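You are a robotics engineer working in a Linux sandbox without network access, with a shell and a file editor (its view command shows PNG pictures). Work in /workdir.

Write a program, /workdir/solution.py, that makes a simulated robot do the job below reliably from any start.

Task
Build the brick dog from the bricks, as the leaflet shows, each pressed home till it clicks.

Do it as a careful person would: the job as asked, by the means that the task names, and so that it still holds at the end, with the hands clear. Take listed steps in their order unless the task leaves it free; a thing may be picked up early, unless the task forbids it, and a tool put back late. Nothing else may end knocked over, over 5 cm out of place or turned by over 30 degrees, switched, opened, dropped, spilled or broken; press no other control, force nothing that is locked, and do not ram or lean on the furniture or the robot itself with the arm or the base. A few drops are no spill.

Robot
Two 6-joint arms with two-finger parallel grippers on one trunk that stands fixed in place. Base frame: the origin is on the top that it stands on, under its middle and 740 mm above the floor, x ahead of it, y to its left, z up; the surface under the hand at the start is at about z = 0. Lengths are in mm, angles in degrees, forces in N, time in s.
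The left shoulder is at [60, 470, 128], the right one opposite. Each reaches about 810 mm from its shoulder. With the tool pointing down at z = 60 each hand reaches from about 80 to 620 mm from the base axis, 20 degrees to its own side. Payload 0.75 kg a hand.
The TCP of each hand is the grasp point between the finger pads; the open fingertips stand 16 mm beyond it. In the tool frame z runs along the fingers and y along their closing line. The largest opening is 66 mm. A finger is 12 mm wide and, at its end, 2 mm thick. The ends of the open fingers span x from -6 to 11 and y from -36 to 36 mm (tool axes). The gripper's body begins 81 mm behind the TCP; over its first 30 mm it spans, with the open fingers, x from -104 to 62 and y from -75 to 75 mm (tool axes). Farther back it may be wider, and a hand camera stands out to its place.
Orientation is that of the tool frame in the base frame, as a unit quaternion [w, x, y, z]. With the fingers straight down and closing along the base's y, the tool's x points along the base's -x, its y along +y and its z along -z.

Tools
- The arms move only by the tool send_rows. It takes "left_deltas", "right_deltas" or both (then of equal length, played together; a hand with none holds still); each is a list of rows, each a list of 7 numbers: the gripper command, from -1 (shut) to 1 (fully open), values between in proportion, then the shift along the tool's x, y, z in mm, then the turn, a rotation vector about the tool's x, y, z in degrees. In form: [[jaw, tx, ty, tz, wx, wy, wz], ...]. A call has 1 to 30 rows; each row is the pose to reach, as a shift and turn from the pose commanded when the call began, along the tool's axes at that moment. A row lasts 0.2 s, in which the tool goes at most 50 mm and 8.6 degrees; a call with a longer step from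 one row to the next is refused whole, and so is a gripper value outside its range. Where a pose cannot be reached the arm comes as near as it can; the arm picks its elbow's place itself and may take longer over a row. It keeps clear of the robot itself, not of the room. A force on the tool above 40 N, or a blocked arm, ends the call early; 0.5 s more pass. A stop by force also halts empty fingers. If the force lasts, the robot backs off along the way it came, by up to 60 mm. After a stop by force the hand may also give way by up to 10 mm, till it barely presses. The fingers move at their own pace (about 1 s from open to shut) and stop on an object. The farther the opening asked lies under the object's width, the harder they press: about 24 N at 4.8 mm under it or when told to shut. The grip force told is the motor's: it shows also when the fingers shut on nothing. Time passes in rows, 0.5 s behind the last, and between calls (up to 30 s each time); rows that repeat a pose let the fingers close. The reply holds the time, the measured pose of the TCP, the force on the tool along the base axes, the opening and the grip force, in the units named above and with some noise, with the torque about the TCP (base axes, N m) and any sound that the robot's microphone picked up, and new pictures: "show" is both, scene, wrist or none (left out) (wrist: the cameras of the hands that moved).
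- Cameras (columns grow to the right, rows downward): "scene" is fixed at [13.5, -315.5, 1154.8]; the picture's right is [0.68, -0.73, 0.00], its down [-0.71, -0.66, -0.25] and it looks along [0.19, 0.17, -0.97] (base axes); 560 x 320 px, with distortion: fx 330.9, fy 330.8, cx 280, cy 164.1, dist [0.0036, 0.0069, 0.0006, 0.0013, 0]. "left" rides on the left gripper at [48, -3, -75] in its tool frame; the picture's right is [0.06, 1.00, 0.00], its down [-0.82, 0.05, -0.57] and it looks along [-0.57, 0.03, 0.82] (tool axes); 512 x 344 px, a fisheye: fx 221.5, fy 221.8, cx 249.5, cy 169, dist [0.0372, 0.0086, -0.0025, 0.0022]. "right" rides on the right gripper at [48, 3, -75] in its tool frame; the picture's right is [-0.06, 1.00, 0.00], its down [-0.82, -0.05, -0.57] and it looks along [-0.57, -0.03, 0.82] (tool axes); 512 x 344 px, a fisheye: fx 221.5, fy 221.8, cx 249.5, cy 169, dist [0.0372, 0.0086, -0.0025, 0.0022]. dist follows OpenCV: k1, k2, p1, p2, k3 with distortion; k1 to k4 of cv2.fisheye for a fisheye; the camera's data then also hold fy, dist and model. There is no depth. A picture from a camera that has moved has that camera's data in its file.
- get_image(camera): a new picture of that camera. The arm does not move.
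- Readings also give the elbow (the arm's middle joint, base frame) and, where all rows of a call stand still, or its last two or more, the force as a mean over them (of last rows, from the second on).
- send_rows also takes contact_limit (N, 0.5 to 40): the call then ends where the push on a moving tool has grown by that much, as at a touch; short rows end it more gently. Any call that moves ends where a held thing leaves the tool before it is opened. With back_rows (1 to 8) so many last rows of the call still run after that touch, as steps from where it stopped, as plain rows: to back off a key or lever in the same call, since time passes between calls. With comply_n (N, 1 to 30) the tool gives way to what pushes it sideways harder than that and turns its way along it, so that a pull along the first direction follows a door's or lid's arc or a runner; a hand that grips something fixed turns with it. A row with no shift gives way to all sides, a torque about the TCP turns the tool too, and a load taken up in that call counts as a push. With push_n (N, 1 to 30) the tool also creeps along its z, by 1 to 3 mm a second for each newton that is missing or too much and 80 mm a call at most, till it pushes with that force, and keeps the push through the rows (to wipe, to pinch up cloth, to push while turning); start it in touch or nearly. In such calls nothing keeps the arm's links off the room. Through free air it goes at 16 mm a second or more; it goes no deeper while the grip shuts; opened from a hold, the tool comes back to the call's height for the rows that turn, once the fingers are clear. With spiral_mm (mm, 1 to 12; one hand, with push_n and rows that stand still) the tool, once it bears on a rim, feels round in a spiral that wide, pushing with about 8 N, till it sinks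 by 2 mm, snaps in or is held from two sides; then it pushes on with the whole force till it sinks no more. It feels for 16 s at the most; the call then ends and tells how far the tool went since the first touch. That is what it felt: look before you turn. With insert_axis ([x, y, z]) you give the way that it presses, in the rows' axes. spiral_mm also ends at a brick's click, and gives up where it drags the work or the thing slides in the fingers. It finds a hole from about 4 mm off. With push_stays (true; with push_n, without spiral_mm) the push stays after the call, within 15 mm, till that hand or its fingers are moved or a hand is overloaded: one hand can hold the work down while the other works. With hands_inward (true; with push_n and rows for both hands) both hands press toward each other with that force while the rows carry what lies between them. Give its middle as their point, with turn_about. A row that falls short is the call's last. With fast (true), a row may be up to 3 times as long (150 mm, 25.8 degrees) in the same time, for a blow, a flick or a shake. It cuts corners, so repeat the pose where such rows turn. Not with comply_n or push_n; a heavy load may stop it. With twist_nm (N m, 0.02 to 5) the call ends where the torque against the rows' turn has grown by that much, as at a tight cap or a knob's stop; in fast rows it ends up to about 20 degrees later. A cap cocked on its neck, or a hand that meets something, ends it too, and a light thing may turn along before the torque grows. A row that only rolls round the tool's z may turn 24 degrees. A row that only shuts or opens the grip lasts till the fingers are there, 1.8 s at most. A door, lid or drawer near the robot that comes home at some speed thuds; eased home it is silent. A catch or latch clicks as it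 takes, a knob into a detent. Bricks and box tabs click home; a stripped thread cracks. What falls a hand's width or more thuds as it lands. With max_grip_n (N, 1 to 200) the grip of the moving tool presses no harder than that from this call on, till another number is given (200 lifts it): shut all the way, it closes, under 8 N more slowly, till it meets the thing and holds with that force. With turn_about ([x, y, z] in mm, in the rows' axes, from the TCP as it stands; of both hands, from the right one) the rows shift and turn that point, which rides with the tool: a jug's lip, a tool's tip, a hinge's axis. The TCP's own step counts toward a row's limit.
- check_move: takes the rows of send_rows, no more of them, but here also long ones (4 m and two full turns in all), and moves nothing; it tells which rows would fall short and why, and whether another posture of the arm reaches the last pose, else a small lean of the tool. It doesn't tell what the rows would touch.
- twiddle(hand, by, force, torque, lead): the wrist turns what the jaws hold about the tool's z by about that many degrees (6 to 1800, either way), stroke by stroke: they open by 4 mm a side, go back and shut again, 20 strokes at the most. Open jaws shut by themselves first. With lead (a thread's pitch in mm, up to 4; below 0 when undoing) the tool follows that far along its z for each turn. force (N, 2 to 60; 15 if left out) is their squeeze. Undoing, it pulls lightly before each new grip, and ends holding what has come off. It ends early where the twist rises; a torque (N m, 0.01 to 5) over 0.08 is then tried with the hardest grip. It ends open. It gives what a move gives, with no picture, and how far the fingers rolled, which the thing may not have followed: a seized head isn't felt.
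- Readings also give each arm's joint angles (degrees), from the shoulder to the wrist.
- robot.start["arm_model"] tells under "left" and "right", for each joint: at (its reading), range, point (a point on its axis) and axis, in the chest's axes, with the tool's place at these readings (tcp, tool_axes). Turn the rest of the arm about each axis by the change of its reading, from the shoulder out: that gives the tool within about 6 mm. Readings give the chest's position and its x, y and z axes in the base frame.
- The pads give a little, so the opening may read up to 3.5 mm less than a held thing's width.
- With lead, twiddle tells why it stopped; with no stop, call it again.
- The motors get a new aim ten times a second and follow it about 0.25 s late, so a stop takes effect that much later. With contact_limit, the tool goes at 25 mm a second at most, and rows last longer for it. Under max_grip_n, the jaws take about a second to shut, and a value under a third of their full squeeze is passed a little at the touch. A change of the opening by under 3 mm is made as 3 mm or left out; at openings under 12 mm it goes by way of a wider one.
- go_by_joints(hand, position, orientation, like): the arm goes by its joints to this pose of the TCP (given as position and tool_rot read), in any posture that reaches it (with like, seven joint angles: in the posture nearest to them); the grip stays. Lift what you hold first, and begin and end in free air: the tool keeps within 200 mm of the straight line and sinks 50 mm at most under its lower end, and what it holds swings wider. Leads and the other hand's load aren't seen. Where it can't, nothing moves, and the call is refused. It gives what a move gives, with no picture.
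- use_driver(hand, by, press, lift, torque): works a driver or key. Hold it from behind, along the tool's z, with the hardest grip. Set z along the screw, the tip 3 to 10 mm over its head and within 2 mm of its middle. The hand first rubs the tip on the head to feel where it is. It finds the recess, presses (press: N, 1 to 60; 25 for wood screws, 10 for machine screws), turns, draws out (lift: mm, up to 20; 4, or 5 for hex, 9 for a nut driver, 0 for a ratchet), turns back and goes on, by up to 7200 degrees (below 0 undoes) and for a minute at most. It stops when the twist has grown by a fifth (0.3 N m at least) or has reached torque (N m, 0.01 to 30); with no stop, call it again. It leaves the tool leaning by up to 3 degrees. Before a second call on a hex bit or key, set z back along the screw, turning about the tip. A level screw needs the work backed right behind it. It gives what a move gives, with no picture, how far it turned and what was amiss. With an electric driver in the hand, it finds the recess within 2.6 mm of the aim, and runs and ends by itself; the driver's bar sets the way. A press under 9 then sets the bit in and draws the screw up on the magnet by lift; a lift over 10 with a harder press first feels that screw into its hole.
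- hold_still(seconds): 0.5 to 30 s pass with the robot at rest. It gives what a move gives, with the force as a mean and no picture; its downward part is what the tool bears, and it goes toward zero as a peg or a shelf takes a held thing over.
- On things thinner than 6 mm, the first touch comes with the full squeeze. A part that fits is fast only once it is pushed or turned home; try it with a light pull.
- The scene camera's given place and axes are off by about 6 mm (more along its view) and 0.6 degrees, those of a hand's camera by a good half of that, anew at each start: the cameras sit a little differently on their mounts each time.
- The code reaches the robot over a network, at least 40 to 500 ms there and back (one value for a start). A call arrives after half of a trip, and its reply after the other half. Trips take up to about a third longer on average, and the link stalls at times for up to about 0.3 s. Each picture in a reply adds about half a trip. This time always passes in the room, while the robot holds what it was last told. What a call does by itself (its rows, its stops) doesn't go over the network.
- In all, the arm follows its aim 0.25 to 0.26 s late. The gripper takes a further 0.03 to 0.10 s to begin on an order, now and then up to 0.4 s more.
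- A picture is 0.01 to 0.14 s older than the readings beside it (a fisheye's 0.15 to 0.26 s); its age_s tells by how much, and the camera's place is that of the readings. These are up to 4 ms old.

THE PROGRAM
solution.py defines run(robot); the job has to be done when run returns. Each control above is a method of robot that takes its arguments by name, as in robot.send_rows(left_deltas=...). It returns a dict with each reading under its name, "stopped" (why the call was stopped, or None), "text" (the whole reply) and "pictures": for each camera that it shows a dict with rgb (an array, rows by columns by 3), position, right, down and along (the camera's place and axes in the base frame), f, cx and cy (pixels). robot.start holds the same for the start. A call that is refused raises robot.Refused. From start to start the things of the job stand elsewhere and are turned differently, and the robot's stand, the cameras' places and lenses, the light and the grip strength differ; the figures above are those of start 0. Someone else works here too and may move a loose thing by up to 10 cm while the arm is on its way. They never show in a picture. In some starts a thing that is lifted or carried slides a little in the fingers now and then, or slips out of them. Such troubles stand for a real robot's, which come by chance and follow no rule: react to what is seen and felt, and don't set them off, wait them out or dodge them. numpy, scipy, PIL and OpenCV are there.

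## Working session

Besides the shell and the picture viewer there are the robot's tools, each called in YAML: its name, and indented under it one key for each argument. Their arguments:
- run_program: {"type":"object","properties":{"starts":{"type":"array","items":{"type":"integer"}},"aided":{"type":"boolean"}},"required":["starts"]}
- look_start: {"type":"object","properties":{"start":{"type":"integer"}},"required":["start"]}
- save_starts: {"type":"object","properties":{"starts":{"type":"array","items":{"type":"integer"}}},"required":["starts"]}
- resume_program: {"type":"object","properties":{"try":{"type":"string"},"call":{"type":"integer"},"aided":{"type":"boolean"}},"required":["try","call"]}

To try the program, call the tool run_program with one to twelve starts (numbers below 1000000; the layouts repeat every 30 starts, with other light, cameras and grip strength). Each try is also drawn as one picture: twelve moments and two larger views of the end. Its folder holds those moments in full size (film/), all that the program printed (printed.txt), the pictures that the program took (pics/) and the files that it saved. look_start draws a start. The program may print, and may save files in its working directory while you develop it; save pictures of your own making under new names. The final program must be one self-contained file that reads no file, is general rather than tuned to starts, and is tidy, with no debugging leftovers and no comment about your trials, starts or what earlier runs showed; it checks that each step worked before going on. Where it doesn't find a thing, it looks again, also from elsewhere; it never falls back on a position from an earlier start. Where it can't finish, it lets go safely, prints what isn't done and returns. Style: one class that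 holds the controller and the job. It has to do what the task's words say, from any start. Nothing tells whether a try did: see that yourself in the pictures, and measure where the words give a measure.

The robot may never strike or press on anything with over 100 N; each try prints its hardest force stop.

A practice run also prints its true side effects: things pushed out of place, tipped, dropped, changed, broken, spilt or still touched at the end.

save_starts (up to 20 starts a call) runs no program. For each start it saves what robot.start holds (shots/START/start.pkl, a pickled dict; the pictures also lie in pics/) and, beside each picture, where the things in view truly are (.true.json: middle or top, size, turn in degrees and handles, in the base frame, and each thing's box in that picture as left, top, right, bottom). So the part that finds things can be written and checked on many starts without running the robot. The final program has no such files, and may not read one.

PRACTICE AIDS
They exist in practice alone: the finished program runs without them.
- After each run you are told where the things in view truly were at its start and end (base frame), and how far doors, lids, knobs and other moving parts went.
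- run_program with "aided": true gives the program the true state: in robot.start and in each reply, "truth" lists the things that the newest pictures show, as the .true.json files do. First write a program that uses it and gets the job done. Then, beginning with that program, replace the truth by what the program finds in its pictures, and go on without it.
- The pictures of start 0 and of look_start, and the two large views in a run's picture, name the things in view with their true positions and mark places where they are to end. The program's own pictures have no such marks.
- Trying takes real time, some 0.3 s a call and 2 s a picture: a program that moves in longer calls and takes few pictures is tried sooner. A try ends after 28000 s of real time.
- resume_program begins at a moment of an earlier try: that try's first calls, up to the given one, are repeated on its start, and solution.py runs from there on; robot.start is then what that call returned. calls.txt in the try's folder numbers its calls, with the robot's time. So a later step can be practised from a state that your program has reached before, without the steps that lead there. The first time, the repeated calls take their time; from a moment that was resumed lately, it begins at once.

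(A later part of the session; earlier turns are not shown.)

run_program:
  starts: [134,135,136,137,138,139,140,141,142,143,144,145]

```text
start 134: the program ran to its end; ended at 1677 s after 728 calls; force stops 1, the hardest at 41 N; side effects: none; picture: runs/052_start134/film.png
truly, at the start (base frame, mm): green base plate middle [153.0, 16.0, 5.0], turned 92.0 degrees; white two-by-four brick middle [425.0, 102.0, 12.0], turned 116.0 degrees; white two-by-four brick middle [317.0, -322.0, 12.0], turned -69.0 degrees; red round brick middle [403.0, -276.0, 12.0], turned 140.0 degrees; orange two-by-two brick middle [509.0, -354.0, 12.0], turned 109.0 degrees; orange two-by-two brick middle [243.0, -113.0, 12.0], turned 137.0 degrees; white two-by-eight brick middle [391.0, -41.0, 12.0], turned 155.0 degrees; orange two-by-two brick middle [318.0, -169.0, 12.0], turned -82.0 degrees; black two-by-three brick middle [431.0, 215.0, 12.0], turned -170.0 degrees; orange two-by-three brick middle [232.0, 383.0, 12.0], turned -4.0 degrees; blue two-by-three building plate middle [191.0, -312.0, 5.0], turned 48.0 degrees; white one-by-two brick middle [283.0, 149.0, 12.0], turned 58.0 degrees; white two-by-four brick middle [269.0, 2.0, 12.0], turned -138.0 degrees; orange two-by-four brick middle [215.0, 183.0, 12.0], turned 81.0 degrees; black round plate middle [243.0, -192.0, 5.0], turned 164.0 degrees; orange two-by-two brick middle [335.0, 181.0, 12.0], turned -173.0 degrees
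truly, at the end (base frame, mm): green base plate middle [137.0, -4.0, 5.0], turned 91.0 degrees; white two-by-four brick middle [136.0, 60.0, 18.0], turned -179.0 degrees; white two-by-four brick middle [138.0, -36.0, 101.0], turned -89.0 degrees; red round brick middle [139.0, -84.0, 18.0], turned -179.0 degrees; orange two-by-two brick middle [136.0, 60.0, 76.0], turned -179.0 degrees; white two-by-eight brick middle [137.0, 12.0, 57.0], turned -89.0 degrees; orange two-by-two brick middle [138.0, -20.0, 140.0], turned -89.0 degrees; black two-by-three brick middle [137.0, 20.0, 76.0], turned -89.0 degrees; orange two-by-two sloped brick middle [136.0, 60.0, 95.0], turned -89.0 degrees; white one-by-two brick middle [136.0, 68.0, 114.0], turned 1.0 degrees; white two-by-four brick middle [138.0, -36.0, 18.0], turned -179.0 degrees; orange two-by-four brick middle [138.0, -20.0, 121.0], turned -179.0 degrees; black round plate middle [138.0, -52.0, 114.0], turned -179.0 degrees; orange two-by-two brick middle [136.0, 60.0, 37.0], turned -89.0 degrees; black two-by-two sloped brick middle [106.0, -21.0, 140.0], turned -179.0 degrees; black two-by-two sloped brick middle [170.0, -20.0, 140.0], turned 2.0 degrees
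Trying again: the plate is not where it was
Trying again: the orange 2x4 does not find its studs
The dog is built, and every piece has clicked home.

start 135: the program ran to its end; ended at 1399 s after 642 calls; force stops 0; side effects: none; picture: runs/052_start135/film.png
truly, at the start (base frame, mm): green base plate middle [238.0, -52.0, 5.0], turned 131.0 degrees; white two-by-four brick middle [501.0, -324.0, 12.0], turned -14.0 degrees; white two-by-four brick middle [140.0, -215.0, 12.0], turned 83.0 degrees; red round brick middle [347.0, -344.0, 12.0], turned -162.0 degrees; orange two-by-two brick middle [237.0, -228.0, 12.0], turned 66.0 degrees; orange two-by-two brick middle [205.0, -333.0, 12.0], turned -114.0 degrees; white two-by-eight brick middle [68.0, 138.0, 12.0], turned -68.0 degrees; orange two-by-two brick middle [418.0, -148.0, 12.0], turned -97.0 degrees; black two-by-three brick middle [397.0, 25.0, 12.0], turned 124.0 degrees; orange two-by-three brick middle [348.0, 99.0, 12.0], turned 136.0 degrees; orange two-by-two sloped brick middle [384.0, 236.0, 12.0], turned -68.0 degrees; blue two-by-three building plate middle [460.0, -216.0, 5.0], turned 161.0 degrees; white one-by-two brick middle [265.0, 268.0, 12.0], turned -26.0 degrees; white two-by-four brick middle [400.0, -78.0, 12.0], turned -124.0 degrees; orange two-by-four brick middle [455.0, 364.0, 12.0], turned -112.0 degrees; black round plate middle [339.0, -279.0, 5.0], turned -1.0 degrees
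truly, at the end (base frame, mm): green base plate middle [236.0, -52.0, 5.0], turned 130.0 degrees; white two-by-four brick middle [215.0, -28.0, 101.0], turned 131.0 degrees; white two-by-four brick middle [215.0, -28.0, 18.0], turned 40.0 degrees; red round brick middle [184.0, 8.0, 18.0], turned -50.0 degrees; orange two-by-two brick middle [277.0, -101.0, 37.0], turned 41.0 degrees; orange two-by-two brick middle [277.0, -101.0, 76.0], turned -50.0 degrees; white two-by-eight brick middle [246.0, -65.0, 57.0], turned -50.0 degrees; orange two-by-two brick middle [215.0, -28.0, 37.0], turned -140.0 degrees; black two-by-three brick middle [251.0, -71.0, 76.0], turned 130.0 degrees; orange two-by-three brick middle [220.0, -34.0, 76.0], turned 131.0 degrees; orange two-by-two sloped brick middle [277.0, -101.0, 95.0], turned 130.0 degrees; white one-by-two brick middle [282.0, -108.0, 114.0], turned 40.0 degrees; white two-by-four brick middle [277.0, -101.0, 18.0], turned -140.0 degrees; orange two-by-four brick middle [225.0, -41.0, 121.0], turned 41.0 degrees; black round plate middle [204.0, -16.0, 114.0], turned 131.0 degrees; orange two-by-two brick middle [225.0, -41.0, 140.0], turned -49.0 degrees
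The dog is built, and every piece has clicked home.

start 136: the program ran to its end; ended at 2008 s after 987 calls; force stops 12, the hardest at 44 N; side effects: none; picture: runs/052_start136/film.png
truly, at the start (base frame, mm): green base plate middle [243.0, -102.0, 5.0], turned 134.0 degrees; white two-by-four brick middle [213.0, -262.0, 12.0], turned 99.0 degrees; white two-by-four brick middle [279.0, -309.0, 12.0], turned 59.0 degrees; red round brick middle [317.0, -538.0, 12.0], turned 161.0 degrees; orange two-by-two brick middle [396.0, -595.0, 12.0], turned 104.0 degrees; orange two-by-two brick middle [357.0, -403.0, 12.0], turned -1.0 degrees; white two-by-eight brick middle [361.0, 102.0, 12.0], turned 172.0 degrees; orange two-by-two brick middle [385.0, -257.0, 12.0], turned -48.0 degrees; black two-by-three brick middle [327.0, 265.0, 12.0], turned -41.0 degrees; orange two-by-three brick middle [150.0, 148.0, 12.0], turned 62.0 degrees; orange two-by-two sloped brick middle [467.0, -61.0, 12.0], turned 105.0 degrees; blue two-by-three building plate middle [205.0, -398.0, 5.0], turned 79.0 degrees; white one-by-two brick middle [241.0, 251.0, 12.0], turned 117.0 degrees; white two-by-four brick middle [474.0, -467.0, 12.0], turned 43.0 degrees; orange two-by-four brick middle [382.0, 177.0, 12.0], turned -133.0 degrees; black round plate middle [471.0, -212.0, 5.0], turned 21.0 degrees
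truly, at the end (base frame, mm): green base plate middle [235.0, -127.0, 5.0], turned 127.0 degrees; white two-by-four brick middle [255.0, -152.0, 101.0], turned 127.0 degrees; white two-by-four brick middle [197.0, -76.0, 18.0], turned 37.0 degrees; red round brick middle [284.0, -190.0, 18.0], turned -53.0 degrees; orange two-by-two brick middle [197.0, -75.0, 76.0], turned -143.0 degrees; orange two-by-two brick middle [255.0, -152.0, 37.0], turned 37.0 degrees; white two-by-eight brick middle [226.0, -114.0, 57.0], turned 127.0 degrees; orange two-by-two brick middle [197.0, -76.0, 37.0], turned -53.0 degrees; black two-by-three brick middle [221.0, -107.0, 76.0], turned -53.0 degrees; orange two-by-three brick middle [250.0, -146.0, 76.0], turned 127.0 degrees; orange two-by-two sloped brick middle [197.0, -75.0, 95.0], turned -53.0 degrees; blue two-by-three building plate middle [250.0, -146.0, 89.0], turned 127.0 degrees; white one-by-two brick middle [192.0, -69.0, 114.0], turned 37.0 degrees; white two-by-four brick middle [255.0, -152.0, 18.0], turned 37.0 degrees; orange two-by-four brick middle [246.0, -139.0, 121.0], turned -143.0 degrees; black round plate middle [265.0, -164.0, 114.0], turned -53.0 degrees
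The dog is built, but a click is missing since the black slope was set.

start 137: the program ran to its end; ended at 1518 s after 903 calls; force stops 0; side effects: none; picture: runs/052_start137/film.png
truly, at the start (base frame, mm): green base plate middle [296.0, -186.0, 5.0], turned -94.0 degrees; white two-by-four brick middle [451.0, -70.0, 12.0], turned 171.0 degrees; white two-by-four brick middle [400.0, -323.0, 12.0], turned -115.0 degrees; red round brick middle [206.0, -136.0, 12.0], turned -12.0 degrees; orange two-by-two brick middle [389.0, -128.0, 12.0], turned 150.0 degrees; orange two-by-two brick middle [205.0, -357.0, 12.0], turned -2.0 degrees; white two-by-eight brick middle [444.0, 129.0, 12.0], turned -102.0 degrees; orange two-by-two brick middle [425.0, -229.0, 12.0], turned 111.0 degrees; black two-by-three brick middle [296.0, 170.0, 12.0], turned -180.0 degrees; orange two-by-three brick middle [282.0, 268.0, 12.0], turned -14.0 degrees; orange two-by-two sloped brick middle [60.0, 160.0, 12.0], turned -104.0 degrees; blue two-by-three building plate middle [177.0, -532.0, 5.0], turned -100.0 degrees; white one-by-two brick middle [253.0, -27.0, 12.0], turned -32.0 degrees; white two-by-four brick middle [328.0, -477.0, 12.0], turned 52.0 degrees; orange two-by-four brick middle [349.0, -6.0, 12.0], turned 174.0 degrees; black round plate middle [176.0, -615.0, 5.0], turned 14.0 degrees
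truly, at the end (base frame, mm): green base plate middle [295.0, -190.0, 5.0], turned -93.0 degrees; white two-by-four brick middle [296.0, -158.0, 18.0], turned -3.0 degrees; white two-by-four brick middle [291.0, -254.0, 18.0], turned 177.0 degrees; red round brick middle [299.0, -110.0, 18.0], turned -3.0 degrees; orange two-by-two brick middle [296.0, -158.0, 37.0], turned 177.0 degrees; orange two-by-two brick middle [296.0, -174.0, 140.0], turned 87.0 degrees; white two-by-eight brick middle [294.0, -206.0, 57.0], turned -93.0 degrees; orange two-by-two brick middle [291.0, -254.0, 76.0], turned 177.0 degrees; black two-by-three brick middle [294.0, -214.0, 76.0], turned 87.0 degrees; orange two-by-three brick middle [296.0, -166.0, 76.0], turned -93.0 degrees; orange two-by-two sloped brick middle [292.0, -254.0, 95.0], turned 87.0 degrees; blue two-by-three building plate middle [296.0, -166.0, 89.0], turned -93.0 degrees; white one-by-two brick middle [291.0, -262.0, 114.0], turned -3.0 degrees; white two-by-four brick middle [296.0, -158.0, 101.0], turned 87.0 degrees; orange two-by-four brick middle [296.0, -174.0, 121.0], turned 177.0 degrees; black round plate middle [297.0, -142.0, 114.0], turned 87.0 degrees
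Trying again: the fingers do not get down beside the black slope
The dog is built, and every piece has clicked home.

start 138: the program ran to its end; ended at 1793 s after 756 calls; force stops 0; side effects: none; picture: runs/052_start138/film.png
truly, at the start (base frame, mm): green base plate middle [410.0, 34.0, 5.0], turned 138.0 degrees; white two-by-four brick middle [340.0, -291.0, 12.0], turned 174.0 degrees; white two-by-four brick middle [406.0, -161.0, 12.0], turned 171.0 degrees; red round brick middle [242.0, -124.0, 12.0], turned -106.0 degrees; orange two-by-two brick middle [486.0, -212.0, 12.0], turned -111.0 degrees; orange two-by-two brick middle [421.0, -288.0, 12.0], turned -150.0 degrees; white two-by-eight brick middle [222.0, 23.0, 12.0], turned -130.0 degrees; orange two-by-two brick middle [158.0, -270.0, 12.0], turned -83.0 degrees; black two-by-three brick middle [341.0, -107.0, 12.0], turned -92.0 degrees; orange two-by-three brick middle [209.0, 224.0, 12.0], turned -51.0 degrees; orange two-by-two sloped brick middle [387.0, 318.0, 12.0], turned 45.0 degrees; blue two-by-three building plate middle [326.0, -355.0, 5.0], turned 118.0 degrees; white one-by-two brick middle [96.0, 320.0, 12.0], turned -88.0 degrees; white two-by-four brick middle [390.0, -360.0, 12.0], turned -82.0 degrees; orange two-by-four brick middle [355.0, 204.0, 12.0], turned 73.0 degrees; black round plate middle [355.0, -229.0, 5.0], turned -131.0 degrees
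truly, at the end (base frame, mm): green base plate middle [400.0, 37.0, 5.0], turned 140.0 degrees; white two-by-four brick middle [449.0, -5.0, 18.0], turned -130.0 degrees; white two-by-four brick middle [376.0, 58.0, 18.0], turned -130.0 degrees; red round brick middle [339.0, 89.0, 18.0], turned -41.0 degrees; orange two-by-two brick middle [387.0, 47.0, 140.0], turned -130.0 degrees; orange two-by-two brick middle [449.0, -5.0, 37.0], turned -130.0 degrees; white two-by-eight brick middle [412.0, 27.0, 57.0], turned -40.0 degrees; orange two-by-two brick middle [449.0, -5.0, 76.0], turned -40.0 degrees; black two-by-three brick middle [418.0, 21.0, 76.0], turned -40.0 degrees; orange two-by-three brick middle [382.0, 52.0, 76.0], turned -40.0 degrees; orange two-by-two sloped brick middle [449.0, -5.0, 95.0], turned 140.0 degrees; white one-by-two brick middle [455.0, -10.0, 114.0], turned -130.0 degrees; white two-by-four brick middle [375.0, 57.0, 101.0], turned -41.0 degrees; orange two-by-four brick middle [388.0, 47.0, 121.0], turned 50.0 degrees; black round plate middle [363.0, 68.0, 114.0], turned 140.0 degrees; orange two-by-two brick middle [376.0, 58.0, 37.0], turned -40.0 degrees
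Trying again: the plate is not where it was
Trying again: the white 2x4 does not find its studs
The dog is built, and every piece has clicked home.

start 139: the program ran to its end; ended at 1102 s after 576 calls; force stops 0; side effects: none; picture: runs/052_start139/film.png
truly, at the start (base frame, mm): green base plate middle [159.0, -145.0, 5.0], turned -10.0 degrees; white two-by-four brick middle [280.0, -295.0, 12.0], turned -129.0 degrees; white two-by-four brick middle [461.0, -394.0, 12.0], turned 32.0 degrees; red round brick middle [368.0, -279.0, 12.0], turned 62.0 degrees; orange two-by-two brick middle [428.0, -45.0, 12.0], turned 109.0 degrees; orange two-by-two brick middle [221.0, -428.0, 12.0], turned 52.0 degrees; white two-by-eight brick middle [502.0, 124.0, 12.0], turned 34.0 degrees; orange two-by-two brick middle [384.0, -170.0, 12.0], turned 150.0 degrees; black two-by-three brick middle [361.0, -50.0, 12.0], turned 140.0 degrees; orange two-by-three brick middle [418.0, 23.0, 12.0], turned 170.0 degrees; orange two-by-two sloped brick middle [283.0, 39.0, 12.0], turned 12.0 degrees; blue two-by-three building plate middle [288.0, -499.0, 5.0], turned 43.0 degrees; white one-by-two brick middle [333.0, 86.0, 12.0], turned -120.0 degrees; white two-by-four brick middle [471.0, -513.0, 12.0], turned 51.0 degrees; orange two-by-four brick middle [112.0, 196.0, 12.0], turned 36.0 degrees; black round plate middle [471.0, -270.0, 5.0], turned 48.0 degrees
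truly, at the end (base frame, mm): green base plate middle [151.0, -156.0, 5.0], turned -7.0 degrees; white two-by-four brick middle [215.0, -164.0, 18.0], turned -97.0 degrees; white two-by-four brick middle [120.0, -152.0, 101.0], turned -7.0 degrees; red round brick middle [72.0, -145.0, 18.0], turned 83.0 degrees; orange two-by-two brick middle [215.0, -164.0, 76.0], turned -8.0 degrees; orange two-by-two brick middle [136.0, -153.0, 140.0], turned 82.0 degrees; white two-by-eight brick middle [167.0, -158.0, 57.0], turned 173.0 degrees; orange two-by-two brick middle [215.0, -164.0, 37.0], turned 173.0 degrees; black two-by-three brick middle [175.0, -159.0, 76.0], turned -8.0 degrees; orange two-by-three brick middle [128.0, -153.0, 76.0], turned 173.0 degrees; orange two-by-two sloped brick middle [215.0, -164.0, 95.0], turned 173.0 degrees; white one-by-two brick middle [223.0, -165.0, 114.0], turned -97.0 degrees; white two-by-four brick middle [120.0, -152.0, 18.0], turned 83.0 degrees; orange two-by-four brick middle [136.0, -154.0, 121.0], turned 82.0 degrees; black round plate middle [104.0, -149.0, 114.0], turned 83.0 degrees; orange two-by-two brick middle [120.0, -152.0, 37.0], turned 83.0 degrees
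The dog is built, and every piece has clicked home.

start 140: the program ran to its end; ended at 1650 s after 730 calls; force stops 2, the hardest at 44 N; side effects: none; picture: runs/052_start140/film.png
truly, at the start (base frame, mm): green base plate middle [335.0, -229.0, 5.0], turned -87.0 degrees; white two-by-four brick middle [178.0, -272.0, 12.0], turned -153.0 degrees; white two-by-four brick middle [346.0, -597.0, 12.0], turned -28.0 degrees; red round brick middle [292.0, -93.0, 12.0], turned 82.0 degrees; orange two-by-two brick middle [426.0, -180.0, 12.0], turned 3.0 degrees; orange two-by-two brick middle [441.0, -298.0, 12.0], turned -171.0 degrees; white two-by-eight brick middle [493.0, -253.0, 12.0], turned -92.0 degrees; orange two-by-two brick middle [345.0, -369.0, 12.0], turned -18.0 degrees; black two-by-three brick middle [480.0, -87.0, 12.0], turned 31.0 degrees; orange two-by-three brick middle [402.0, -52.0, 12.0], turned 74.0 degrees; orange two-by-two sloped brick middle [559.0, 139.0, 12.0], turned -1.0 degrees; blue two-by-three building plate middle [418.0, -437.0, 5.0], turned 93.0 degrees; white one-by-two brick middle [166.0, 188.0, 12.0], turned 112.0 degrees; white two-by-four brick middle [269.0, -421.0, 12.0], turned -150.0 degrees; orange two-by-four brick middle [365.0, 118.0, 12.0], turned -42.0 degrees; black round plate middle [446.0, -585.0, 5.0], turned 121.0 degrees
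truly, at the end (base frame, mm): green base plate middle [317.0, -248.0, 5.0], turned -82.0 degrees; white two-by-four brick middle [312.0, -216.0, 101.0], turned -83.0 degrees; white two-by-four brick middle [325.0, -311.0, 18.0], turned 8.0 degrees; red round brick middle [306.0, -168.0, 18.0], turned 98.0 degrees; orange two-by-two brick middle [313.0, -216.0, 37.0], turned 8.0 degrees; orange two-by-two brick middle [325.0, -311.0, 37.0], turned -172.0 degrees; white two-by-eight brick middle [319.0, -264.0, 57.0], turned -82.0 degrees; orange two-by-two brick middle [325.0, -311.0, 76.0], turned 8.0 degrees; black two-by-three brick middle [320.0, -272.0, 76.0], turned -82.0 degrees; orange two-by-three brick middle [314.0, -224.0, 76.0], turned 98.0 degrees; orange two-by-two sloped brick middle [325.0, -311.0, 95.0], turned 97.0 degrees; blue two-by-three building plate middle [314.0, -224.0, 89.0], turned 98.0 degrees; white one-by-two brick middle [327.0, -319.0, 114.0], turned -172.0 degrees; white two-by-four brick middle [313.0, -216.0, 18.0], turned -172.0 degrees; orange two-by-four brick middle [314.0, -232.0, 121.0], turned -173.0 degrees; black round plate middle [310.0, -200.0, 114.0], turned -83.0 degrees
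The dog is built, but a click is missing since the black slope was set.

start 141: the program ran to its end; ended at 1235 s after 580 calls; force stops 0; side effects: none; picture: runs/052_start141/film.png
truly, at the start (base frame, mm): green base plate middle [149.0, -83.0, 5.0], turned 99.0 degrees; white two-by-four brick middle [399.0, -181.0, 12.0], turned -128.0 degrees; white two-by-four brick middle [304.0, -62.0, 12.0], turned 166.0 degrees; red round brick middle [48.0, -211.0, 12.0], turned -8.0 degrees; orange two-by-two brick middle [392.0, -37.0, 12.0], turned 92.0 degrees; orange two-by-two brick middle [452.0, -311.0, 12.0], turned -167.0 degrees; white two-by-eight brick middle [183.0, 76.0, 12.0], turned 5.0 degrees; orange two-by-two brick middle [220.0, -279.0, 12.0], turned -87.0 degrees; black two-by-three brick middle [377.0, 46.0, 12.0], turned 156.0 degrees; orange two-by-three brick middle [318.0, 141.0, 12.0], turned -95.0 degrees; orange two-by-two sloped brick middle [255.0, 222.0, 12.0], turned 19.0 degrees; blue two-by-three building plate middle [251.0, -424.0, 5.0], turned -11.0 degrees; white one-by-two brick middle [46.0, 75.0, 12.0], turned -10.0 degrees; white two-by-four brick middle [291.0, -194.0, 12.0], turned -113.0 degrees; orange two-by-four brick middle [247.0, 389.0, 12.0], turned 178.0 degrees; black round plate middle [211.0, -225.0, 5.0], turned 76.0 degrees
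truly, at the end (base frame, mm): green base plate middle [147.0, -81.0, 5.0], turned 98.0 degrees; white two-by-four brick middle [156.0, -144.0, 18.0], turned -172.0 degrees; white two-by-four brick middle [142.0, -49.0, 101.0], turned -82.0 degrees; red round brick middle [135.0, -2.0, 18.0], turned 8.0 degrees; orange two-by-two brick middle [156.0, -144.0, 37.0], turned 8.0 degrees; orange two-by-two brick middle [145.0, -65.0, 140.0], turned -171.0 degrees; white two-by-eight brick middle [149.0, -97.0, 57.0], turned 98.0 degrees; orange two-by-two brick middle [156.0, -144.0, 76.0], turned -82.0 degrees; black two-by-three brick middle [151.0, -105.0, 76.0], turned 98.0 degrees; orange two-by-two sloped brick middle [157.0, -144.0, 95.0], turned 98.0 degrees; white one-by-two brick middle [158.0, -152.0, 114.0], turned -172.0 degrees; white two-by-four brick middle [142.0, -49.0, 18.0], turned -172.0 degrees; orange two-by-four brick middle [145.0, -65.0, 121.0], turned 9.0 degrees; black round plate middle [140.0, -34.0, 114.0], turned -171.0 degrees; black two-by-two sloped brick middle [113.0, -70.0, 140.0], turned -171.0 degrees; black two-by-two sloped brick middle [176.0, -61.0, 140.0], turned 8.0 degrees
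The dog is built, and every piece has clicked home.

start 142: the program ran to its end; ended at 1479 s after 719 calls; force stops 0; side effects: none; picture: runs/052_start142/film.png
truly, at the start (base frame, mm): green base plate middle [406.0, 15.0, 5.0], turned -177.0 degrees; white two-by-four brick middle [278.0, -281.0, 12.0], turned -129.0 degrees; white two-by-four brick middle [422.0, -362.0, 12.0], turned -92.0 degrees; red round brick middle [347.0, 136.0, 12.0], turned 6.0 degrees; orange two-by-two brick middle [203.0, -406.0, 12.0], turned 61.0 degrees; orange two-by-two brick middle [182.0, -201.0, 12.0], turned 57.0 degrees; white two-by-eight brick middle [345.0, -181.0, 12.0], turned 35.0 degrees; orange two-by-two brick middle [480.0, -375.0, 12.0], turned -106.0 degrees; black two-by-three brick middle [96.0, 117.0, 12.0], turned -54.0 degrees; orange two-by-three brick middle [375.0, 274.0, 12.0], turned -11.0 degrees; orange two-by-two sloped brick middle [102.0, 321.0, 12.0], turned 137.0 degrees; blue two-by-three building plate middle [338.0, -417.0, 5.0], turned 50.0 degrees; white one-by-two brick middle [498.0, 268.0, 12.0], turned 64.0 degrees; white two-by-four brick middle [250.0, -90.0, 12.0], turned -4.0 degrees; orange two-by-four brick middle [460.0, 175.0, 12.0], turned 99.0 degrees; black round plate middle [444.0, -111.0, 5.0], turned -117.0 degrees
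truly, at the end (base frame, mm): green base plate middle [391.0, 33.0, 5.0], turned 178.0 degrees; white two-by-four brick middle [359.0, 34.0, 101.0], turned 178.0 degrees; white two-by-four brick middle [359.0, 34.0, 18.0], turned -92.0 degrees; red round brick middle [311.0, 36.0, 18.0], turned 88.0 degrees; orange two-by-two brick middle [375.0, 33.0, 140.0], turned -92.0 degrees; orange two-by-two brick middle [359.0, 34.0, 37.0], turned 88.0 degrees; white two-by-eight brick middle [407.0, 32.0, 57.0], turned 178.0 degrees; orange two-by-two brick middle [455.0, 31.0, 76.0], turned 178.0 degrees; black two-by-three brick middle [415.0, 32.0, 76.0], turned -2.0 degrees; orange two-by-three brick middle [367.0, 34.0, 76.0], turned -2.0 degrees; orange two-by-two sloped brick middle [455.0, 31.0, 95.0], turned 178.0 degrees; blue two-by-three building plate middle [367.0, 34.0, 89.0], turned -2.0 degrees; white one-by-two brick middle [463.0, 30.0, 114.0], turned -92.0 degrees; white two-by-four brick middle [455.0, 31.0, 18.0], turned -92.0 degrees; orange two-by-four brick middle [375.0, 33.0, 121.0], turned 88.0 degrees; black round plate middle [343.0, 34.0, 114.0], turned 178.0 degrees
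Trying again: the white 2x4 is not under the fingers
Trying again: the plate is not where it was
Trying again: the fingers do not get down beside the orange 2x2
The dog is built, and every piece has clicked home.

start 143: the program ran to its end; ended at 1655 s after 682 calls; force stops 0; side effects: none; picture: runs/052_start143/film.png
truly, at the start (base frame, mm): green base plate middle [320.0, -100.0, 5.0], turned -89.0 degrees; white two-by-four brick middle [378.0, -343.0, 12.0], turned 14.0 degrees; white two-by-four brick middle [426.0, -266.0, 12.0], turned -107.0 degrees; red round brick middle [207.0, -206.0, 12.0], turned -4.0 degrees; orange two-by-two brick middle [212.0, -120.0, 12.0], turned 14.0 degrees; orange two-by-two brick middle [236.0, -425.0, 12.0], turned -178.0 degrees; white two-by-eight brick middle [275.0, 75.0, 12.0], turned -138.0 degrees; orange two-by-two brick middle [420.0, -8.0, 12.0], turned 99.0 degrees; black two-by-three brick middle [372.0, 158.0, 12.0], turned -94.0 degrees; orange two-by-three brick middle [379.0, 57.0, 12.0], turned -67.0 degrees; orange two-by-two sloped brick middle [359.0, 231.0, 12.0], turned -39.0 degrees; blue two-by-three building plate middle [294.0, -529.0, 5.0], turned 138.0 degrees; white one-by-two brick middle [191.0, 297.0, 12.0], turned 81.0 degrees; white two-by-four brick middle [263.0, -318.0, 12.0], turned 141.0 degrees; orange two-by-four brick middle [292.0, 191.0, 12.0], turned 93.0 degrees; black round plate middle [428.0, -177.0, 5.0], turned -78.0 degrees
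truly, at the end (base frame, mm): green base plate middle [307.0, -105.0, 5.0], turned -87.0 degrees; white two-by-four brick middle [305.0, -73.0, 101.0], turned 93.0 degrees; white two-by-four brick middle [310.0, -169.0, 18.0], turned -177.0 degrees; red round brick middle [303.0, -26.0, 18.0], turned 3.0 degrees; orange two-by-two brick middle [305.0, -73.0, 37.0], turned 3.0 degrees; orange two-by-two brick middle [310.0, -169.0, 76.0], turned -87.0 degrees; white two-by-eight brick middle [308.0, -121.0, 57.0], turned -87.0 degrees; orange two-by-two brick middle [306.0, -89.0, 140.0], turned 93.0 degrees; black two-by-three brick middle [308.0, -129.0, 76.0], turned -87.0 degrees; orange two-by-three brick middle [306.0, -81.0, 76.0], turned -87.0 degrees; orange two-by-two sloped brick middle [310.0, -169.0, 95.0], turned 93.0 degrees; blue two-by-three building plate middle [306.0, -81.0, 89.0], turned -87.0 degrees; white one-by-two brick middle [311.0, -177.0, 114.0], turned 3.0 degrees; white two-by-four brick middle [305.0, -73.0, 18.0], turned -177.0 degrees; orange two-by-four brick middle [306.0, -89.0, 121.0], turned 3.0 degrees; black round plate middle [304.0, -57.0, 114.0], turned 3.0 degrees
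The dog is built, and every piece has clicked home.

start 144: the program ran to its end; ended at 1305 s after 592 calls; force stops 0; side effects: none; picture: runs/052_start144/film.png
truly, at the start (base frame, mm): green base plate middle [221.0, -82.0, 5.0], turned -172.0 degrees; white two-by-four brick middle [370.0, 111.0, 12.0], turned -111.0 degrees; white two-by-four brick middle [155.0, -316.0, 12.0], turned 39.0 degrees; red round brick middle [201.0, 30.0, 12.0], turned -88.0 degrees; orange two-by-two brick middle [313.0, -282.0, 12.0], turned -62.0 degrees; orange two-by-two brick middle [339.0, -218.0, 12.0], turned -179.0 degrees; white two-by-eight brick middle [109.0, 78.0, 12.0], turned 106.0 degrees; orange two-by-two brick middle [440.0, -340.0, 12.0], turned -95.0 degrees; black two-by-three brick middle [336.0, 20.0, 12.0], turned -23.0 degrees; orange two-by-three brick middle [415.0, -36.0, 12.0], turned 95.0 degrees; orange two-by-two sloped brick middle [239.0, 243.0, 12.0], turned -59.0 degrees; blue two-by-three building plate middle [142.0, -222.0, 5.0], turned 37.0 degrees; white one-by-two brick middle [405.0, 183.0, 12.0], turned 129.0 degrees; white two-by-four brick middle [398.0, -128.0, 12.0], turned -154.0 degrees; orange two-by-four brick middle [267.0, 36.0, 12.0], turned -77.0 degrees; black round plate middle [388.0, -244.0, 5.0], turned 88.0 degrees
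truly, at the end (base frame, mm): green base plate middle [219.0, -88.0, 5.0], turned -173.0 degrees; white two-by-four brick middle [251.0, -84.0, 101.0], turned -173.0 degrees; white two-by-four brick middle [155.0, -97.0, 18.0], turned 97.0 degrees; red round brick middle [298.0, -78.0, 18.0], turned -83.0 degrees; orange two-by-two brick middle [155.0, -97.0, 37.0], turned 7.0 degrees; orange two-by-two brick middle [155.0, -97.0, 76.0], turned -172.0 degrees; white two-by-eight brick middle [203.0, -90.0, 57.0], turned 7.0 degrees; orange two-by-two brick middle [251.0, -84.0, 37.0], turned 7.0 degrees; black two-by-three brick middle [195.0, -92.0, 76.0], turned 7.0 degrees; orange two-by-three brick middle [243.0, -85.0, 76.0], turned 7.0 degrees; orange two-by-two sloped brick middle [155.0, -97.0, 95.0], turned 7.0 degrees; blue two-by-three building plate middle [243.0, -85.0, 89.0], turned 7.0 degrees; white one-by-two brick middle [147.0, -98.0, 114.0], turned 98.0 degrees; white two-by-four brick middle [251.0, -84.0, 18.0], turned -83.0 degrees; orange two-by-four brick middle [235.0, -87.0, 121.0], turned -82.0 degrees; black round plate middle [266.0, -82.0, 114.0], turned 7.0 degrees
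The dog is built, and every piece has clicked home.

start 145: the program ran to its end; ended at 1402 s after 569 calls; force stops 0; side effects: none; picture: runs/052_start145/film.png
truly, at the start (base frame, mm): green base plate middle [259.0, 8.0, 5.0], turned -92.0 degrees; white two-by-four brick middle [240.0, 189.0, 12.0], turned 46.0 degrees; white two-by-four brick middle [384.0, -145.0, 12.0], turned 146.0 degrees; red round brick middle [336.0, -239.0, 12.0], turned 103.0 degrees; orange two-by-two brick middle [312.0, -301.0, 12.0], turned -147.0 degrees; orange two-by-two brick middle [497.0, -265.0, 12.0], turned -100.0 degrees; white two-by-eight brick middle [312.0, 257.0, 12.0], turned -82.0 degrees; orange two-by-two brick middle [52.0, -207.0, 12.0], turned 153.0 degrees; black two-by-three brick middle [360.0, 34.0, 12.0], turned 81.0 degrees; orange two-by-three brick middle [210.0, 421.0, 12.0], turned 87.0 degrees; orange two-by-two sloped brick middle [367.0, 125.0, 12.0], turned 105.0 degrees; blue two-by-three building plate middle [39.0, -93.0, 5.0], turned 110.0 degrees; white one-by-two brick middle [420.0, 205.0, 12.0], turned 80.0 degrees; white two-by-four brick middle [406.0, -49.0, 12.0], turned 48.0 degrees; orange two-by-four brick middle [524.0, 319.0, 12.0], turned 140.0 degrees; black round plate middle [440.0, -240.0, 5.0], turned 17.0 degrees
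truly, at the end (base frame, mm): green base plate middle [256.0, 9.0, 5.0], turned -92.0 degrees; white two-by-four brick middle [258.0, 41.0, 18.0], turned 178.0 degrees; white two-by-four brick middle [254.0, -55.0, 18.0], turned 178.0 degrees; red round brick middle [259.0, 89.0, 18.0], turned 178.0 degrees; orange two-by-two brick middle [254.0, -55.0, 37.0], turned 178.0 degrees; orange two-by-two brick middle [257.0, 25.0, 140.0], turned -92.0 degrees; white two-by-eight brick middle [256.0, -7.0, 57.0], turned -92.0 degrees; orange two-by-two brick middle [254.0, -55.0, 76.0], turned 178.0 degrees; black two-by-three brick middle [256.0, -15.0, 76.0], turned 88.0 degrees; orange two-by-two sloped brick middle [254.0, -55.0, 95.0], turned 88.0 degrees; white one-by-two brick middle [254.0, -62.0, 114.0], turned -2.0 degrees; white two-by-four brick middle [257.0, 41.0, 101.0], turned 88.0 degrees; orange two-by-four brick middle [257.0, 25.0, 121.0], turned -2.0 degrees; black round plate middle [258.0, 57.0, 114.0], turned 88.0 degrees; black two-by-two sloped brick middle [289.0, 24.0, 140.0], turned -2.0 degrees; black two-by-two sloped brick middle [225.0, 26.0, 140.0], turned 178.0 degrees
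The dog is built, and every piece has clicked home.
```

```bash
cd /workdir && rm -rf src_ok052 && cp -r src src_ok052 && cp final.py tmp/final_052.py; ls runs/052_start140 runs/052_start140/pics | head -20; ls runs/052_start140/pics | wc -l; tail -5 runs/052_start140/calls.txt | cut -c1-250; cat pf.py; grep -n "click\|pop" runs/052_start140/calls.txt | cut -c1-200 | tail
```

```text
runs/052_start140:
calls.txt
film
film.png
pics
printed.txt
solution.py

runs/052_start140/pics:
000_left.json
000_left.png
000_right.json
000_right.png
000_scene.json
000_scene.png
007_right.json
007_right.png
009_right.json
009_right.png
010_right.json
454
726 1640.2 s send_rows
727 1641.9 s send_rows
728 1643.6 s send_rows
729 1645.7 s send_rows
730 1650.4 s send_rows
from dev import *
import sys,glob,os,re
run=sys.argv[1]; a,b=int(sys.argv[2]),int(sys.argv[3]); kw=eval('dict(%s)'%','.join(sys.argv[4:]))
fs=sorted((int(re.match(r'\d+',os.path.basename(f)).group()),f) for f in glob.glob('runs/%s/pics/*.png'%run))
fs=[x for x in fs if a<=x[0]<=b][::kw.get('step',1)]
box=kw.get('box',(0,0,512,344)); S=kw.get('S',0.5)
ims=[cv2.resize((255*(cv2.imread(f)/255.)**0.7).astype(np.uint8)[box[1]:box[3],box[0]:box[2]],None,fx=S,fy=S,interpolation=cv2.INTER_AREA if S<1 else cv2.INTER_CUBIC) for _,f in fs]
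print(len(ims)); montage(ims,'tmp/a.png',kw.get('cols',6),labels=[str(c) for c,_ in fs])
```

```bash
cd /workdir && ls runs/052_start140/pics/*.png | tail -45 | xargs -n1 basename | tr '\n' ' '; echo; ls runs/052_start136/pics/*.png | tail -110 | xargs -n1 basename | tr '\n' ' '; echo; cat runs/052_start140/pics/$(ls runs/052_start140/pics | grep json | tail -1) | head -c 900; echo; awk '{print $1,$2,$4}' runs/052_start140/calls.txt | tail -175 | grep -v send_rows | tr '\n' ';'
```

```text
588_right.png 600_left.png 601_left.png 604_left.png 607_left.png 608_left.png 615_right.png 616_right.png 618_right.png 621_right.png 622_right.png 623_right.png 624_right.png 632_right.png 640_right.png 641_right.png 643_right.png 646_right.png 648_right.png 649_right.png 651_right.png 661_right.png 669_right.png 670_right.png 675_right.png 676_right.png 680_right.png 681_right.png 687_right.png 688_right.png 695_right.png 701_right.png 704_right.png 724_right.png 745_right.png 760_right.png 761_right.png 763_right.png 766_right.png 768_right.png 769_right.png 771_right.png 776_right.png 786_right.png 789_right.png 
415_right.png 421_right.png 426_right.png 436_right.png 439_right.png 451_right.png 452_right.png 454_right.png 457_right.png 458_right.png 460_right.png 461_right.png 469_right.png 479_left.png 480_left.png 483_left.png 486_left.png 487_left.png 488_left.png 489_left.png 493_left.png 501_left.png 502_left.png 505_left.png 508_left.png 509_left.png 517_right.png 518_right.png 520_right.png 524_right.png 526_right.png 527_right.png 528_right.png 532_right.png 538_right.png 548_right.png 549_right.png 552_right.png 558_right.png 559_right.png 560_right.png 562_right.png 569_right.png 570_right.png 578_right.png 579_right.png 583_right.png 584_right.png 591_right.png 611_left.png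 612_left.png 614_left.png 617_left.png 618_left.png 626_right.png 627_right.png 629_right.png 632_right.png 634_right.png 635_right.png 636_right.png 640_right.png 648_right.png 649_right.png 651_right.png 654_right.png 656_right.png 657_right.png 660_right.png 665_right.png 675_right.png 690_left.png 692_left.png 694_left.png 697_left.png 699_left.png 706_right.png 707_right.png 709_right.png 712_right.png 715_right.png 716_right.png 718_right.png 721_right.png 728_right.png 729_right.png 736_right.png 737_right.png 742_right.png 743_right.png 748_right.png 758_right.png 759_right.png 765_right.png 770_right.png 771_right.png 775_right.png 783_right.png 786_right.png 802_right.png 824_right.png 841_right.png 859_right.png 879_right.png 897_right.png 915_right.png 930_right.png 947_right.png 968_right.png 984_right.png 
{"position": [307.6, -278.3, 271.4], "right": [-0.9982, -0.0572, 0.0154], "down": [-0.0375, 0.812, 0.5824], "along": [-0.0458, 0.5808, -0.8127], "f": 221.5, "cx": 249.5, "cy": 169.0, "fy": 221.8, "dist": [0.0372, 0.0086, -0.0025, 0.0022], "model": "fisheye", "age_s": 0.165}
570 1320.6 get_image;598 1394.6 get_image;606 1402.2 get_image;612 1416.0 get_image;617 1426.8 get_image;624 1442.5 get_image;631 1458.5 get_image;637 1464.2 get_image;659 1511.4 go_by_joints;679 1547.9 go_by_joints;694 1572.4 go_by_joints;710 1614.4 get_image;720 1623.8 get_image;
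```

```bash
cd /workdir && python pf.py 052_start140 615 789 S=0.55 cols=6 "box=(70,0,450,344)"
```

```text
39
```

View /workdir/tmp/a.png

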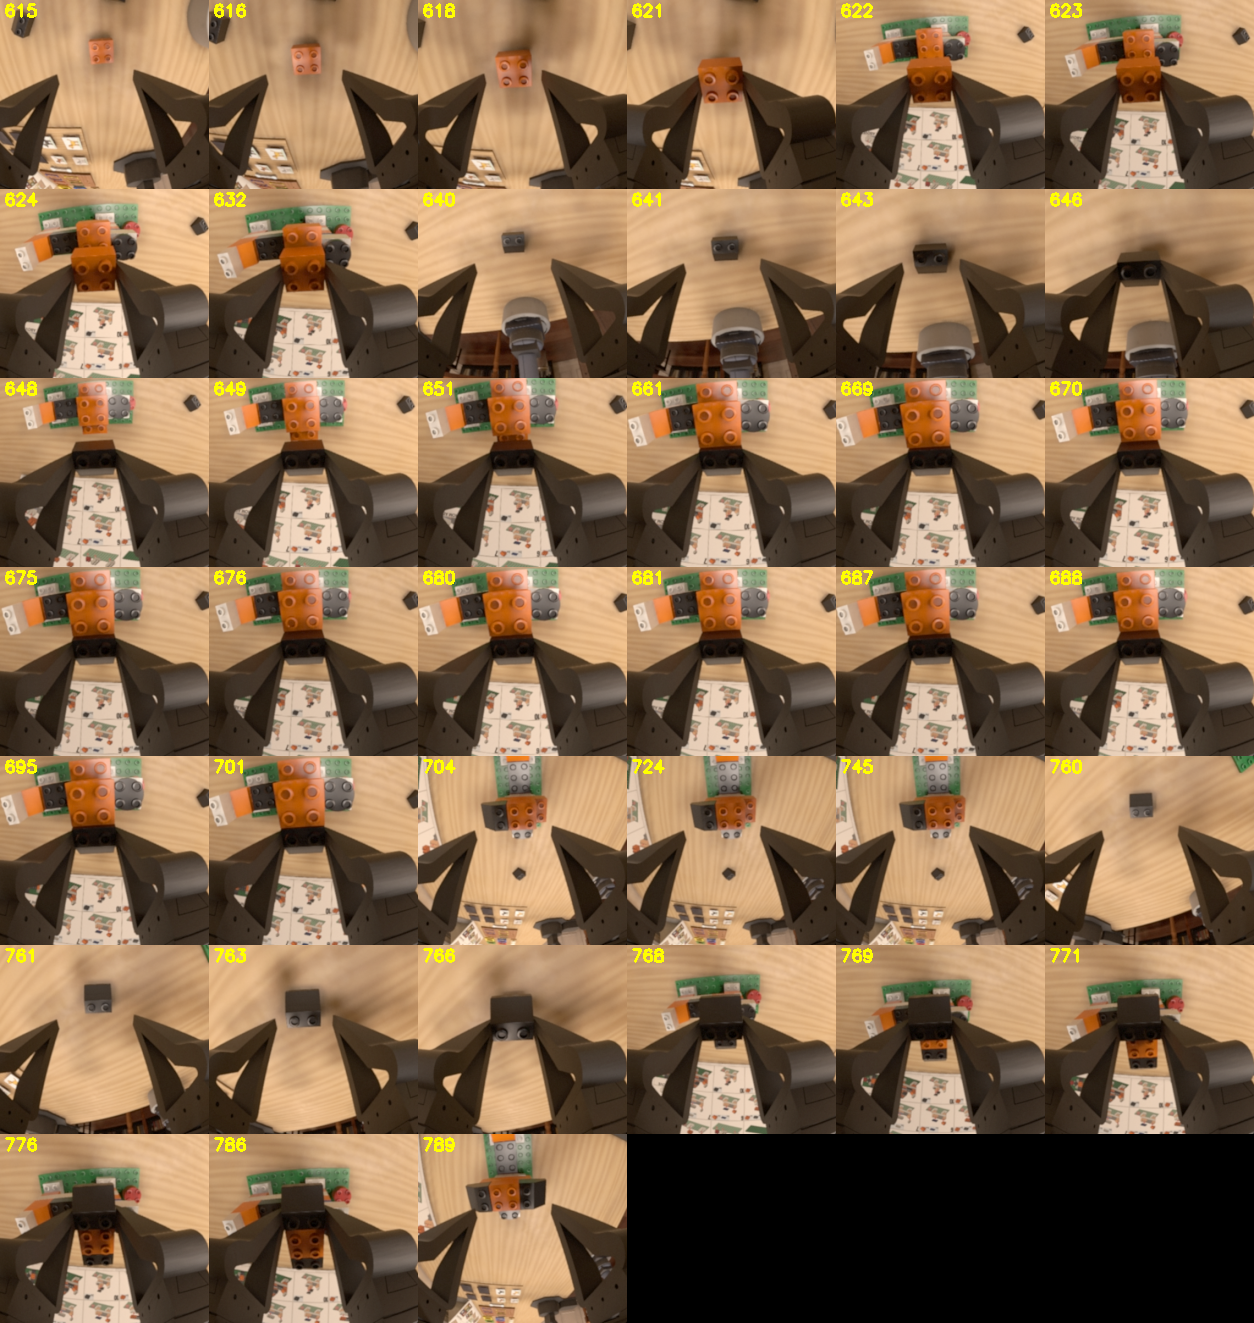

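```bash
cd /workdir && cat src/probe_tail.py src/x_probe.py src/x_pull.py src/x_state.py mkres.py | cut -c1-220; grep -h -A1 "TOP PRESS 1[67]" runs/04[238]_*/dev.txt runs/051_*/dev.txt | grep -v "^--" | cut -c1-170 | head -70
```

```text
import pickle,re
def run(robot):
    J=BrickDog(robot); rng=np.random.default_rng(1); out=[]
    arm=J.arms[1]; J.fence=(900,-900)
    J.park(J.arms[0]); J.go(arm,J.reach(arm,down(330,-470,200,0)))
    while len(out)<1300:
        a=np.radians(rng.uniform(-60,80)); u=np.array([np.cos(a),np.sin(a),0]); z=rng.uniform(16,26) if rng.random()<.65 else rng.uniform(26,150)
        R=down(0,0,0,rng.uniform(0,360))@pose(rotation=turn(y=rng.choice([0,0,1,-1,1,-1])*rng.uniform(0,42))@turn(x=rng.choice([0,0,1,-1])*rng.uniform(0,18)))
        if R[:3,2]@u>0.15: continue
        S=arm.chain.shoulder*[1,1,0]
        Ts=[pose(S+u*r+[0,0,z])@R for r in range(220,94,-6)]
        qs=[J.joints_for(arm,Ts[0])]
        if qs[0] is None: continue
        for T in Ts[1:]:
            q=J.joints_for(arm,T,qs[-1])
            if q is None: break
            qs.append(q)
        if len(qs)<14: continue
        path=list(np.linspace(arm.command,qs[0],9)[1:-1])+qs
        back=inverse(forward(arm.chain,arm.command)[0])
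        rows=[[0.4,*to_twist(back@forward(arm.chain,x)[0]).tolist()] for x in path]
        try: t=robot.check_move(right_deltas=rows)['text']
        except robot.Refused as e: t='refused'
        out.append((Ts,qs,t))
    pickle.dump(out,open('probe.pkl','wb'))

def run(robot):
    J=BrickDog(robot); arm=J.arms[1]; S=arm.chain.shoulder; out=[]
    def ok(T):
        row=to_twist(inverse(forward(arm.chain,arm.command)[0])@T)
        return 'no clear posture' not in robot.check_move(right_deltas=[[1,*row.tolist()]])['text']
    for cam in (0,180):
        for off in (0,25,45):
            for z in (12,60,95):
                line=[]
                for pitch in (0,16,32,48):
                    lo,hi=80,208
                    for _ in range(5):
                        r=(lo+hi)/2
                        T=down(S[0]+r,S[1],z,cam+off)@pose(rotation=turn(y=pitch))
                        if T[0,2]>0: T=down(S[0]+r,S[1],z,cam+off)@pose(rotation=turn(y=-pitch))
                        if ok(T): hi=r
                        else: lo=r
                    line.append(hi)
                print('x.out %.1f'%T[0,0],'off',off,'z',z,line,flush=True)
_build=Dev.build
def build(self):
    _build(self)
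    step=self.steps[16]; self.say('PULL OFF')
    keep=self.dog.parts[:]; del self.dog.parts[17]; solids=self.obstacles(); self.dog.parts=keep
    opts=[(way.cost+self.strain(arm,self.place_of(self.dog)@step.site@way.tool,way.span,solids),arm,way) for way in grasps(step.kind) if way.level for arm in self.arms]
    c,arm,way=min(opts,key=lambda o:o[0]); self.say(c,arm.hand,way.key)
    self.travel(arm,self.reach(arm,raised(self.place_of(self.dog)@step.site@way.tool,40))); self.standing(arm,step)
    T=self.dog.seen@step.site@way.tool; arm.jaw=jaw_for(way.span+10); self.follow(arm,[self.reach(arm,raised(T,25),arm.q)],5); self.settle(arm,T,(2,2,1.5)); self.set_jaw(arm,0)
    pops=self.pops
    for k in range(1,8):
        if self.pops>pops: break
        self.follow(arm,[self.reach(arm,turned_about(raised(T,2*k),T[:3,3],turn(*(T[:3,0]*(-1)**k*2.0))),arm.q)],5); self.say(k,arm.push,self.tool(arm)[2,3]-T[2,3],self.pops)
    arm.exact=False
    self.lift(arm,30)
    t=self.new_thing(step.kind,UPRIGHT); t.width,t.match,t.failures,t.known,t.detail=way.width,.6,0,True,1.; arm.held,arm.grip=t,inverse(way.held)
    self.put_down(arm,step); self.forget(t); self.say('OFF',self.joints,self.pops)
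    _build(self)
Dev.build=build
def side_views(self):
    arm=self.arms[1]; dog=self.place_of(self.dog); p=apply(dog,np.array([16,0,125.]))
    n=0
    for bearing in range(0,360,30):
        for pitch in (50,35):
            T=down(*p,bearing)@pose(rotation=turn(y=-pitch))@pose((-10,0,-55))
            q=self.joints_for(arm,T)
            if q is None or clearance(self.obstacles(),T,self.load_points(arm))<10 or not self.allowed(arm,T): continue
            try: self.travel(arm,q)
            except Setback as e: self.say(e); continue
            self.look(arm); n+=1
            self.say('VIEW',bearing,pitch,[(t['name'],t['centre'],t['tilt'],t['foot_top_z']) for t in self.reply.get('truth') or [] if t['centre'][2]>100])
            break
def poke(self,number,most):
    pushed=self.steps[number]; x,y,z=shape(pushed.kind).studs.mean(0)+UP*STUD_HEIGHT
    tools=[pushed.site@down(x,y,z,yaw)@pose(rotation=turn(y=pitch))@pose(-TIP) for pitch in (0,8,-8) for yaw in (0,180)]
    arm=self.arms[1]; solids=self.obstacles()
    tool=min(tools,key=lambda t:self.strain(arm,raised(self.place_of(self.dog)@t,3),6,solids)-40*(-1-t[2,2]))
    self.travel(arm,self.reach(arm,raised(self.place_of(self.dog)@tool,30))); self.standing(arm,pushed)
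    arm.jaw=jaw_for(PITCH-2); target=self.dog.seen@tool
    self.follow(arm,[self.reach(arm,raised(target,15),arm.q)],5); self.touch_down(arm,target); self.say('POKE',number)
    self.press(arm,1,most,most,True); self.lift(arm,30); arm.jaw=1.0
def build(self):
    side_views(self)
    for number,most in ((16,12),(17,12),(16,16),(17,16)):
        c=self.clicks+self.pops; poke(self,number,most)
        if self.clicks+self.pops>c: break
    side_views(self)
Dev.build=build
import sys,pickle,base64
run,call,tail=sys.argv[1],int(sys.argv[2]),sys.argv[3] if len(sys.argv)>3 else None
S=pickle.load(open('runs/%s/snaps.pkl'%run,'rb')); c=max(k for k in S if k<=call); print('snap',c,sorted(S)[-12:])
open('tmp/res_tail.py','w').write('\nRESUME=%r\n'%base64.b64encode(S[c]).decode()+(open(tail).read() if tail else ''))
[647 1492] TOP PRESS 17 standing [ 0.37  0.2  -1.26 -0.11  2.14 -0.23]
[649 1497]   reply ['heard: click']
[716 1668] TOP PRESS 17 standing [ 0.08 -0.02 -1.03 -0.78  2.23  1.29]
[718 1673]   reply ['heard: click']
[698 1484] TOP PRESS 17 standing [ 0.18 -0.43 -1.04  0.17  1.99  0.31]
[701 1493]   reply ['heard: click']
[819 1862] TOP PRESS 16 standing [ 0.6   1.07 -2.17  0.32 -0.2  -1.1 ]
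[832 1882]   reply ['stopped in row 1 (left hand): the force on the tool passed its limit at 43 N (the readings are from after the stop); the commanded pose is now the me
[837 1888] TOP PRESS 16 standing [ 0.49  1.16 -3.03 -0.16 -0.38 -0.78]
[844 1900]   press 8/0.1 14/0.1 click -1/0.1
[1160 2053] TOP PRESS 17 standing [ 0.69 -0.27 -1.23 -0.65 -0.48  0.48]
[1170 2066]   press 7/0.0 16/0.0 22/0.0 30/0.0 31/0.0 38/0.1 -2/-0.1
[1192 2098] TOP PRESS 17 standing [ 0.66 -0.14 -1.   -0.56 -0.3   0.69]
[1206 2121]   press 9/0.1 19/0.1 24/-0.0 30/0.1 28/0.1 35/0.1 38/0.1 1/0.0
[1230 2158] TOP PRESS 17 standing [ 0.74 -0.17 -1.39 -0.4  -0.25  0.62]
[1242 2176]   reply ['stopped in row 1 (right hand): the force on the tool passed its limit at 44 N (the readings are from after the stop); the commanded pose is now the 
[537 1263] TOP PRESS 16 standing [ 0.27 -0.42 -2.26  0.18 -0.19  0.64]
[543 1276]   press 9/0.2 click 0/0.2
[699 1790] TOP PRESS 17 standing [ 0.02  0.37 -0.06 -0.02  1.44  0.27]
[704 1800]   press 8/0.0 click -2/0.0
[556 1234] TOP PRESS 16 standing [ 0.55 -0.79 -1.71 -0.8   0.49  0.13]
[563 1250]   press 8/0.4 click 1/0.4
[579 1580] TOP PRESS 16 standing [ 0.26  0.29 -0.58 -0.11 -0.19 -0.47]
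[583 1592]   reply ['heard: click']
[612 1666] TOP PRESS 17 standing [ 0.3  -0.27 -1.48 -0.63  2.59  0.18]
[621 1691]   press 10/0.2 click 2/-0.0
[564 1338] TOP PRESS 16 standing [ 0.52  0.46 -1.81  0.48  2.17 -0.25]
[566 1343]   reply ['heard: click']
[530 1270] TOP PRESS 17 standing [ 0.7   0.92 -1.96  0.18 -1.6   0.14]
[532 1276]   reply ['heard: click']
[624 1376] TOP PRESS 17 standing [ 0.46 -0.16 -0.76 -1.33  1.92  0.01]
[627 1384]   reply ['heard: click']
[699 1666] TOP PRESS 17 standing [ 0.29 -0.24 -0.88 -1.03  1.18  0.68]
[705 1681]   press 6/0.1 click -1/0.1
[1011 1643] TOP PRESS 17 standing [ 0.21 -0.35 -0.96 -0.25  0.68  0.73]
[1018 1655]   press 12/0.2 click 1/0.1
[580 1295] TOP PRESS 17 standing [ 0.22 -0.2  -1.32 -0.35  3.14  0.15]
[587 1306]   press 12/0.2 click 1/0.1
[599 1351] TOP PRESS 17 standing [ 0.37 -0.46 -0.7  -0.72  0.78  0.46]
[612 1374]   reply ['stopped in row 1 (right hand): the force on the tool passed its limit at 40 N (the readings are from after the stop); the commanded pose is now the m
[619 1387] TOP PRESS 17 standing [ 0.13 -0.38 -0.82  0.16  0.6   0.18]
[621 1393]   reply ['heard: click']
[759 1502] TOP PRESS 16 standing [ 0.42  0.63 -2.26  0.74 -0.3  -0.6 ]
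[764 1514]   reply ['heard: click']
[852 1390] TOP PRESS 17 standing [ 0.53 -0.19 -1.49 -0.89  3.08  0.66]
[865 1413]   reply ['heard: click', 'stopped in row 1 (right hand): the force on the tool passed its limit at 40 N (the readings are from after the stop); the commanded p
```

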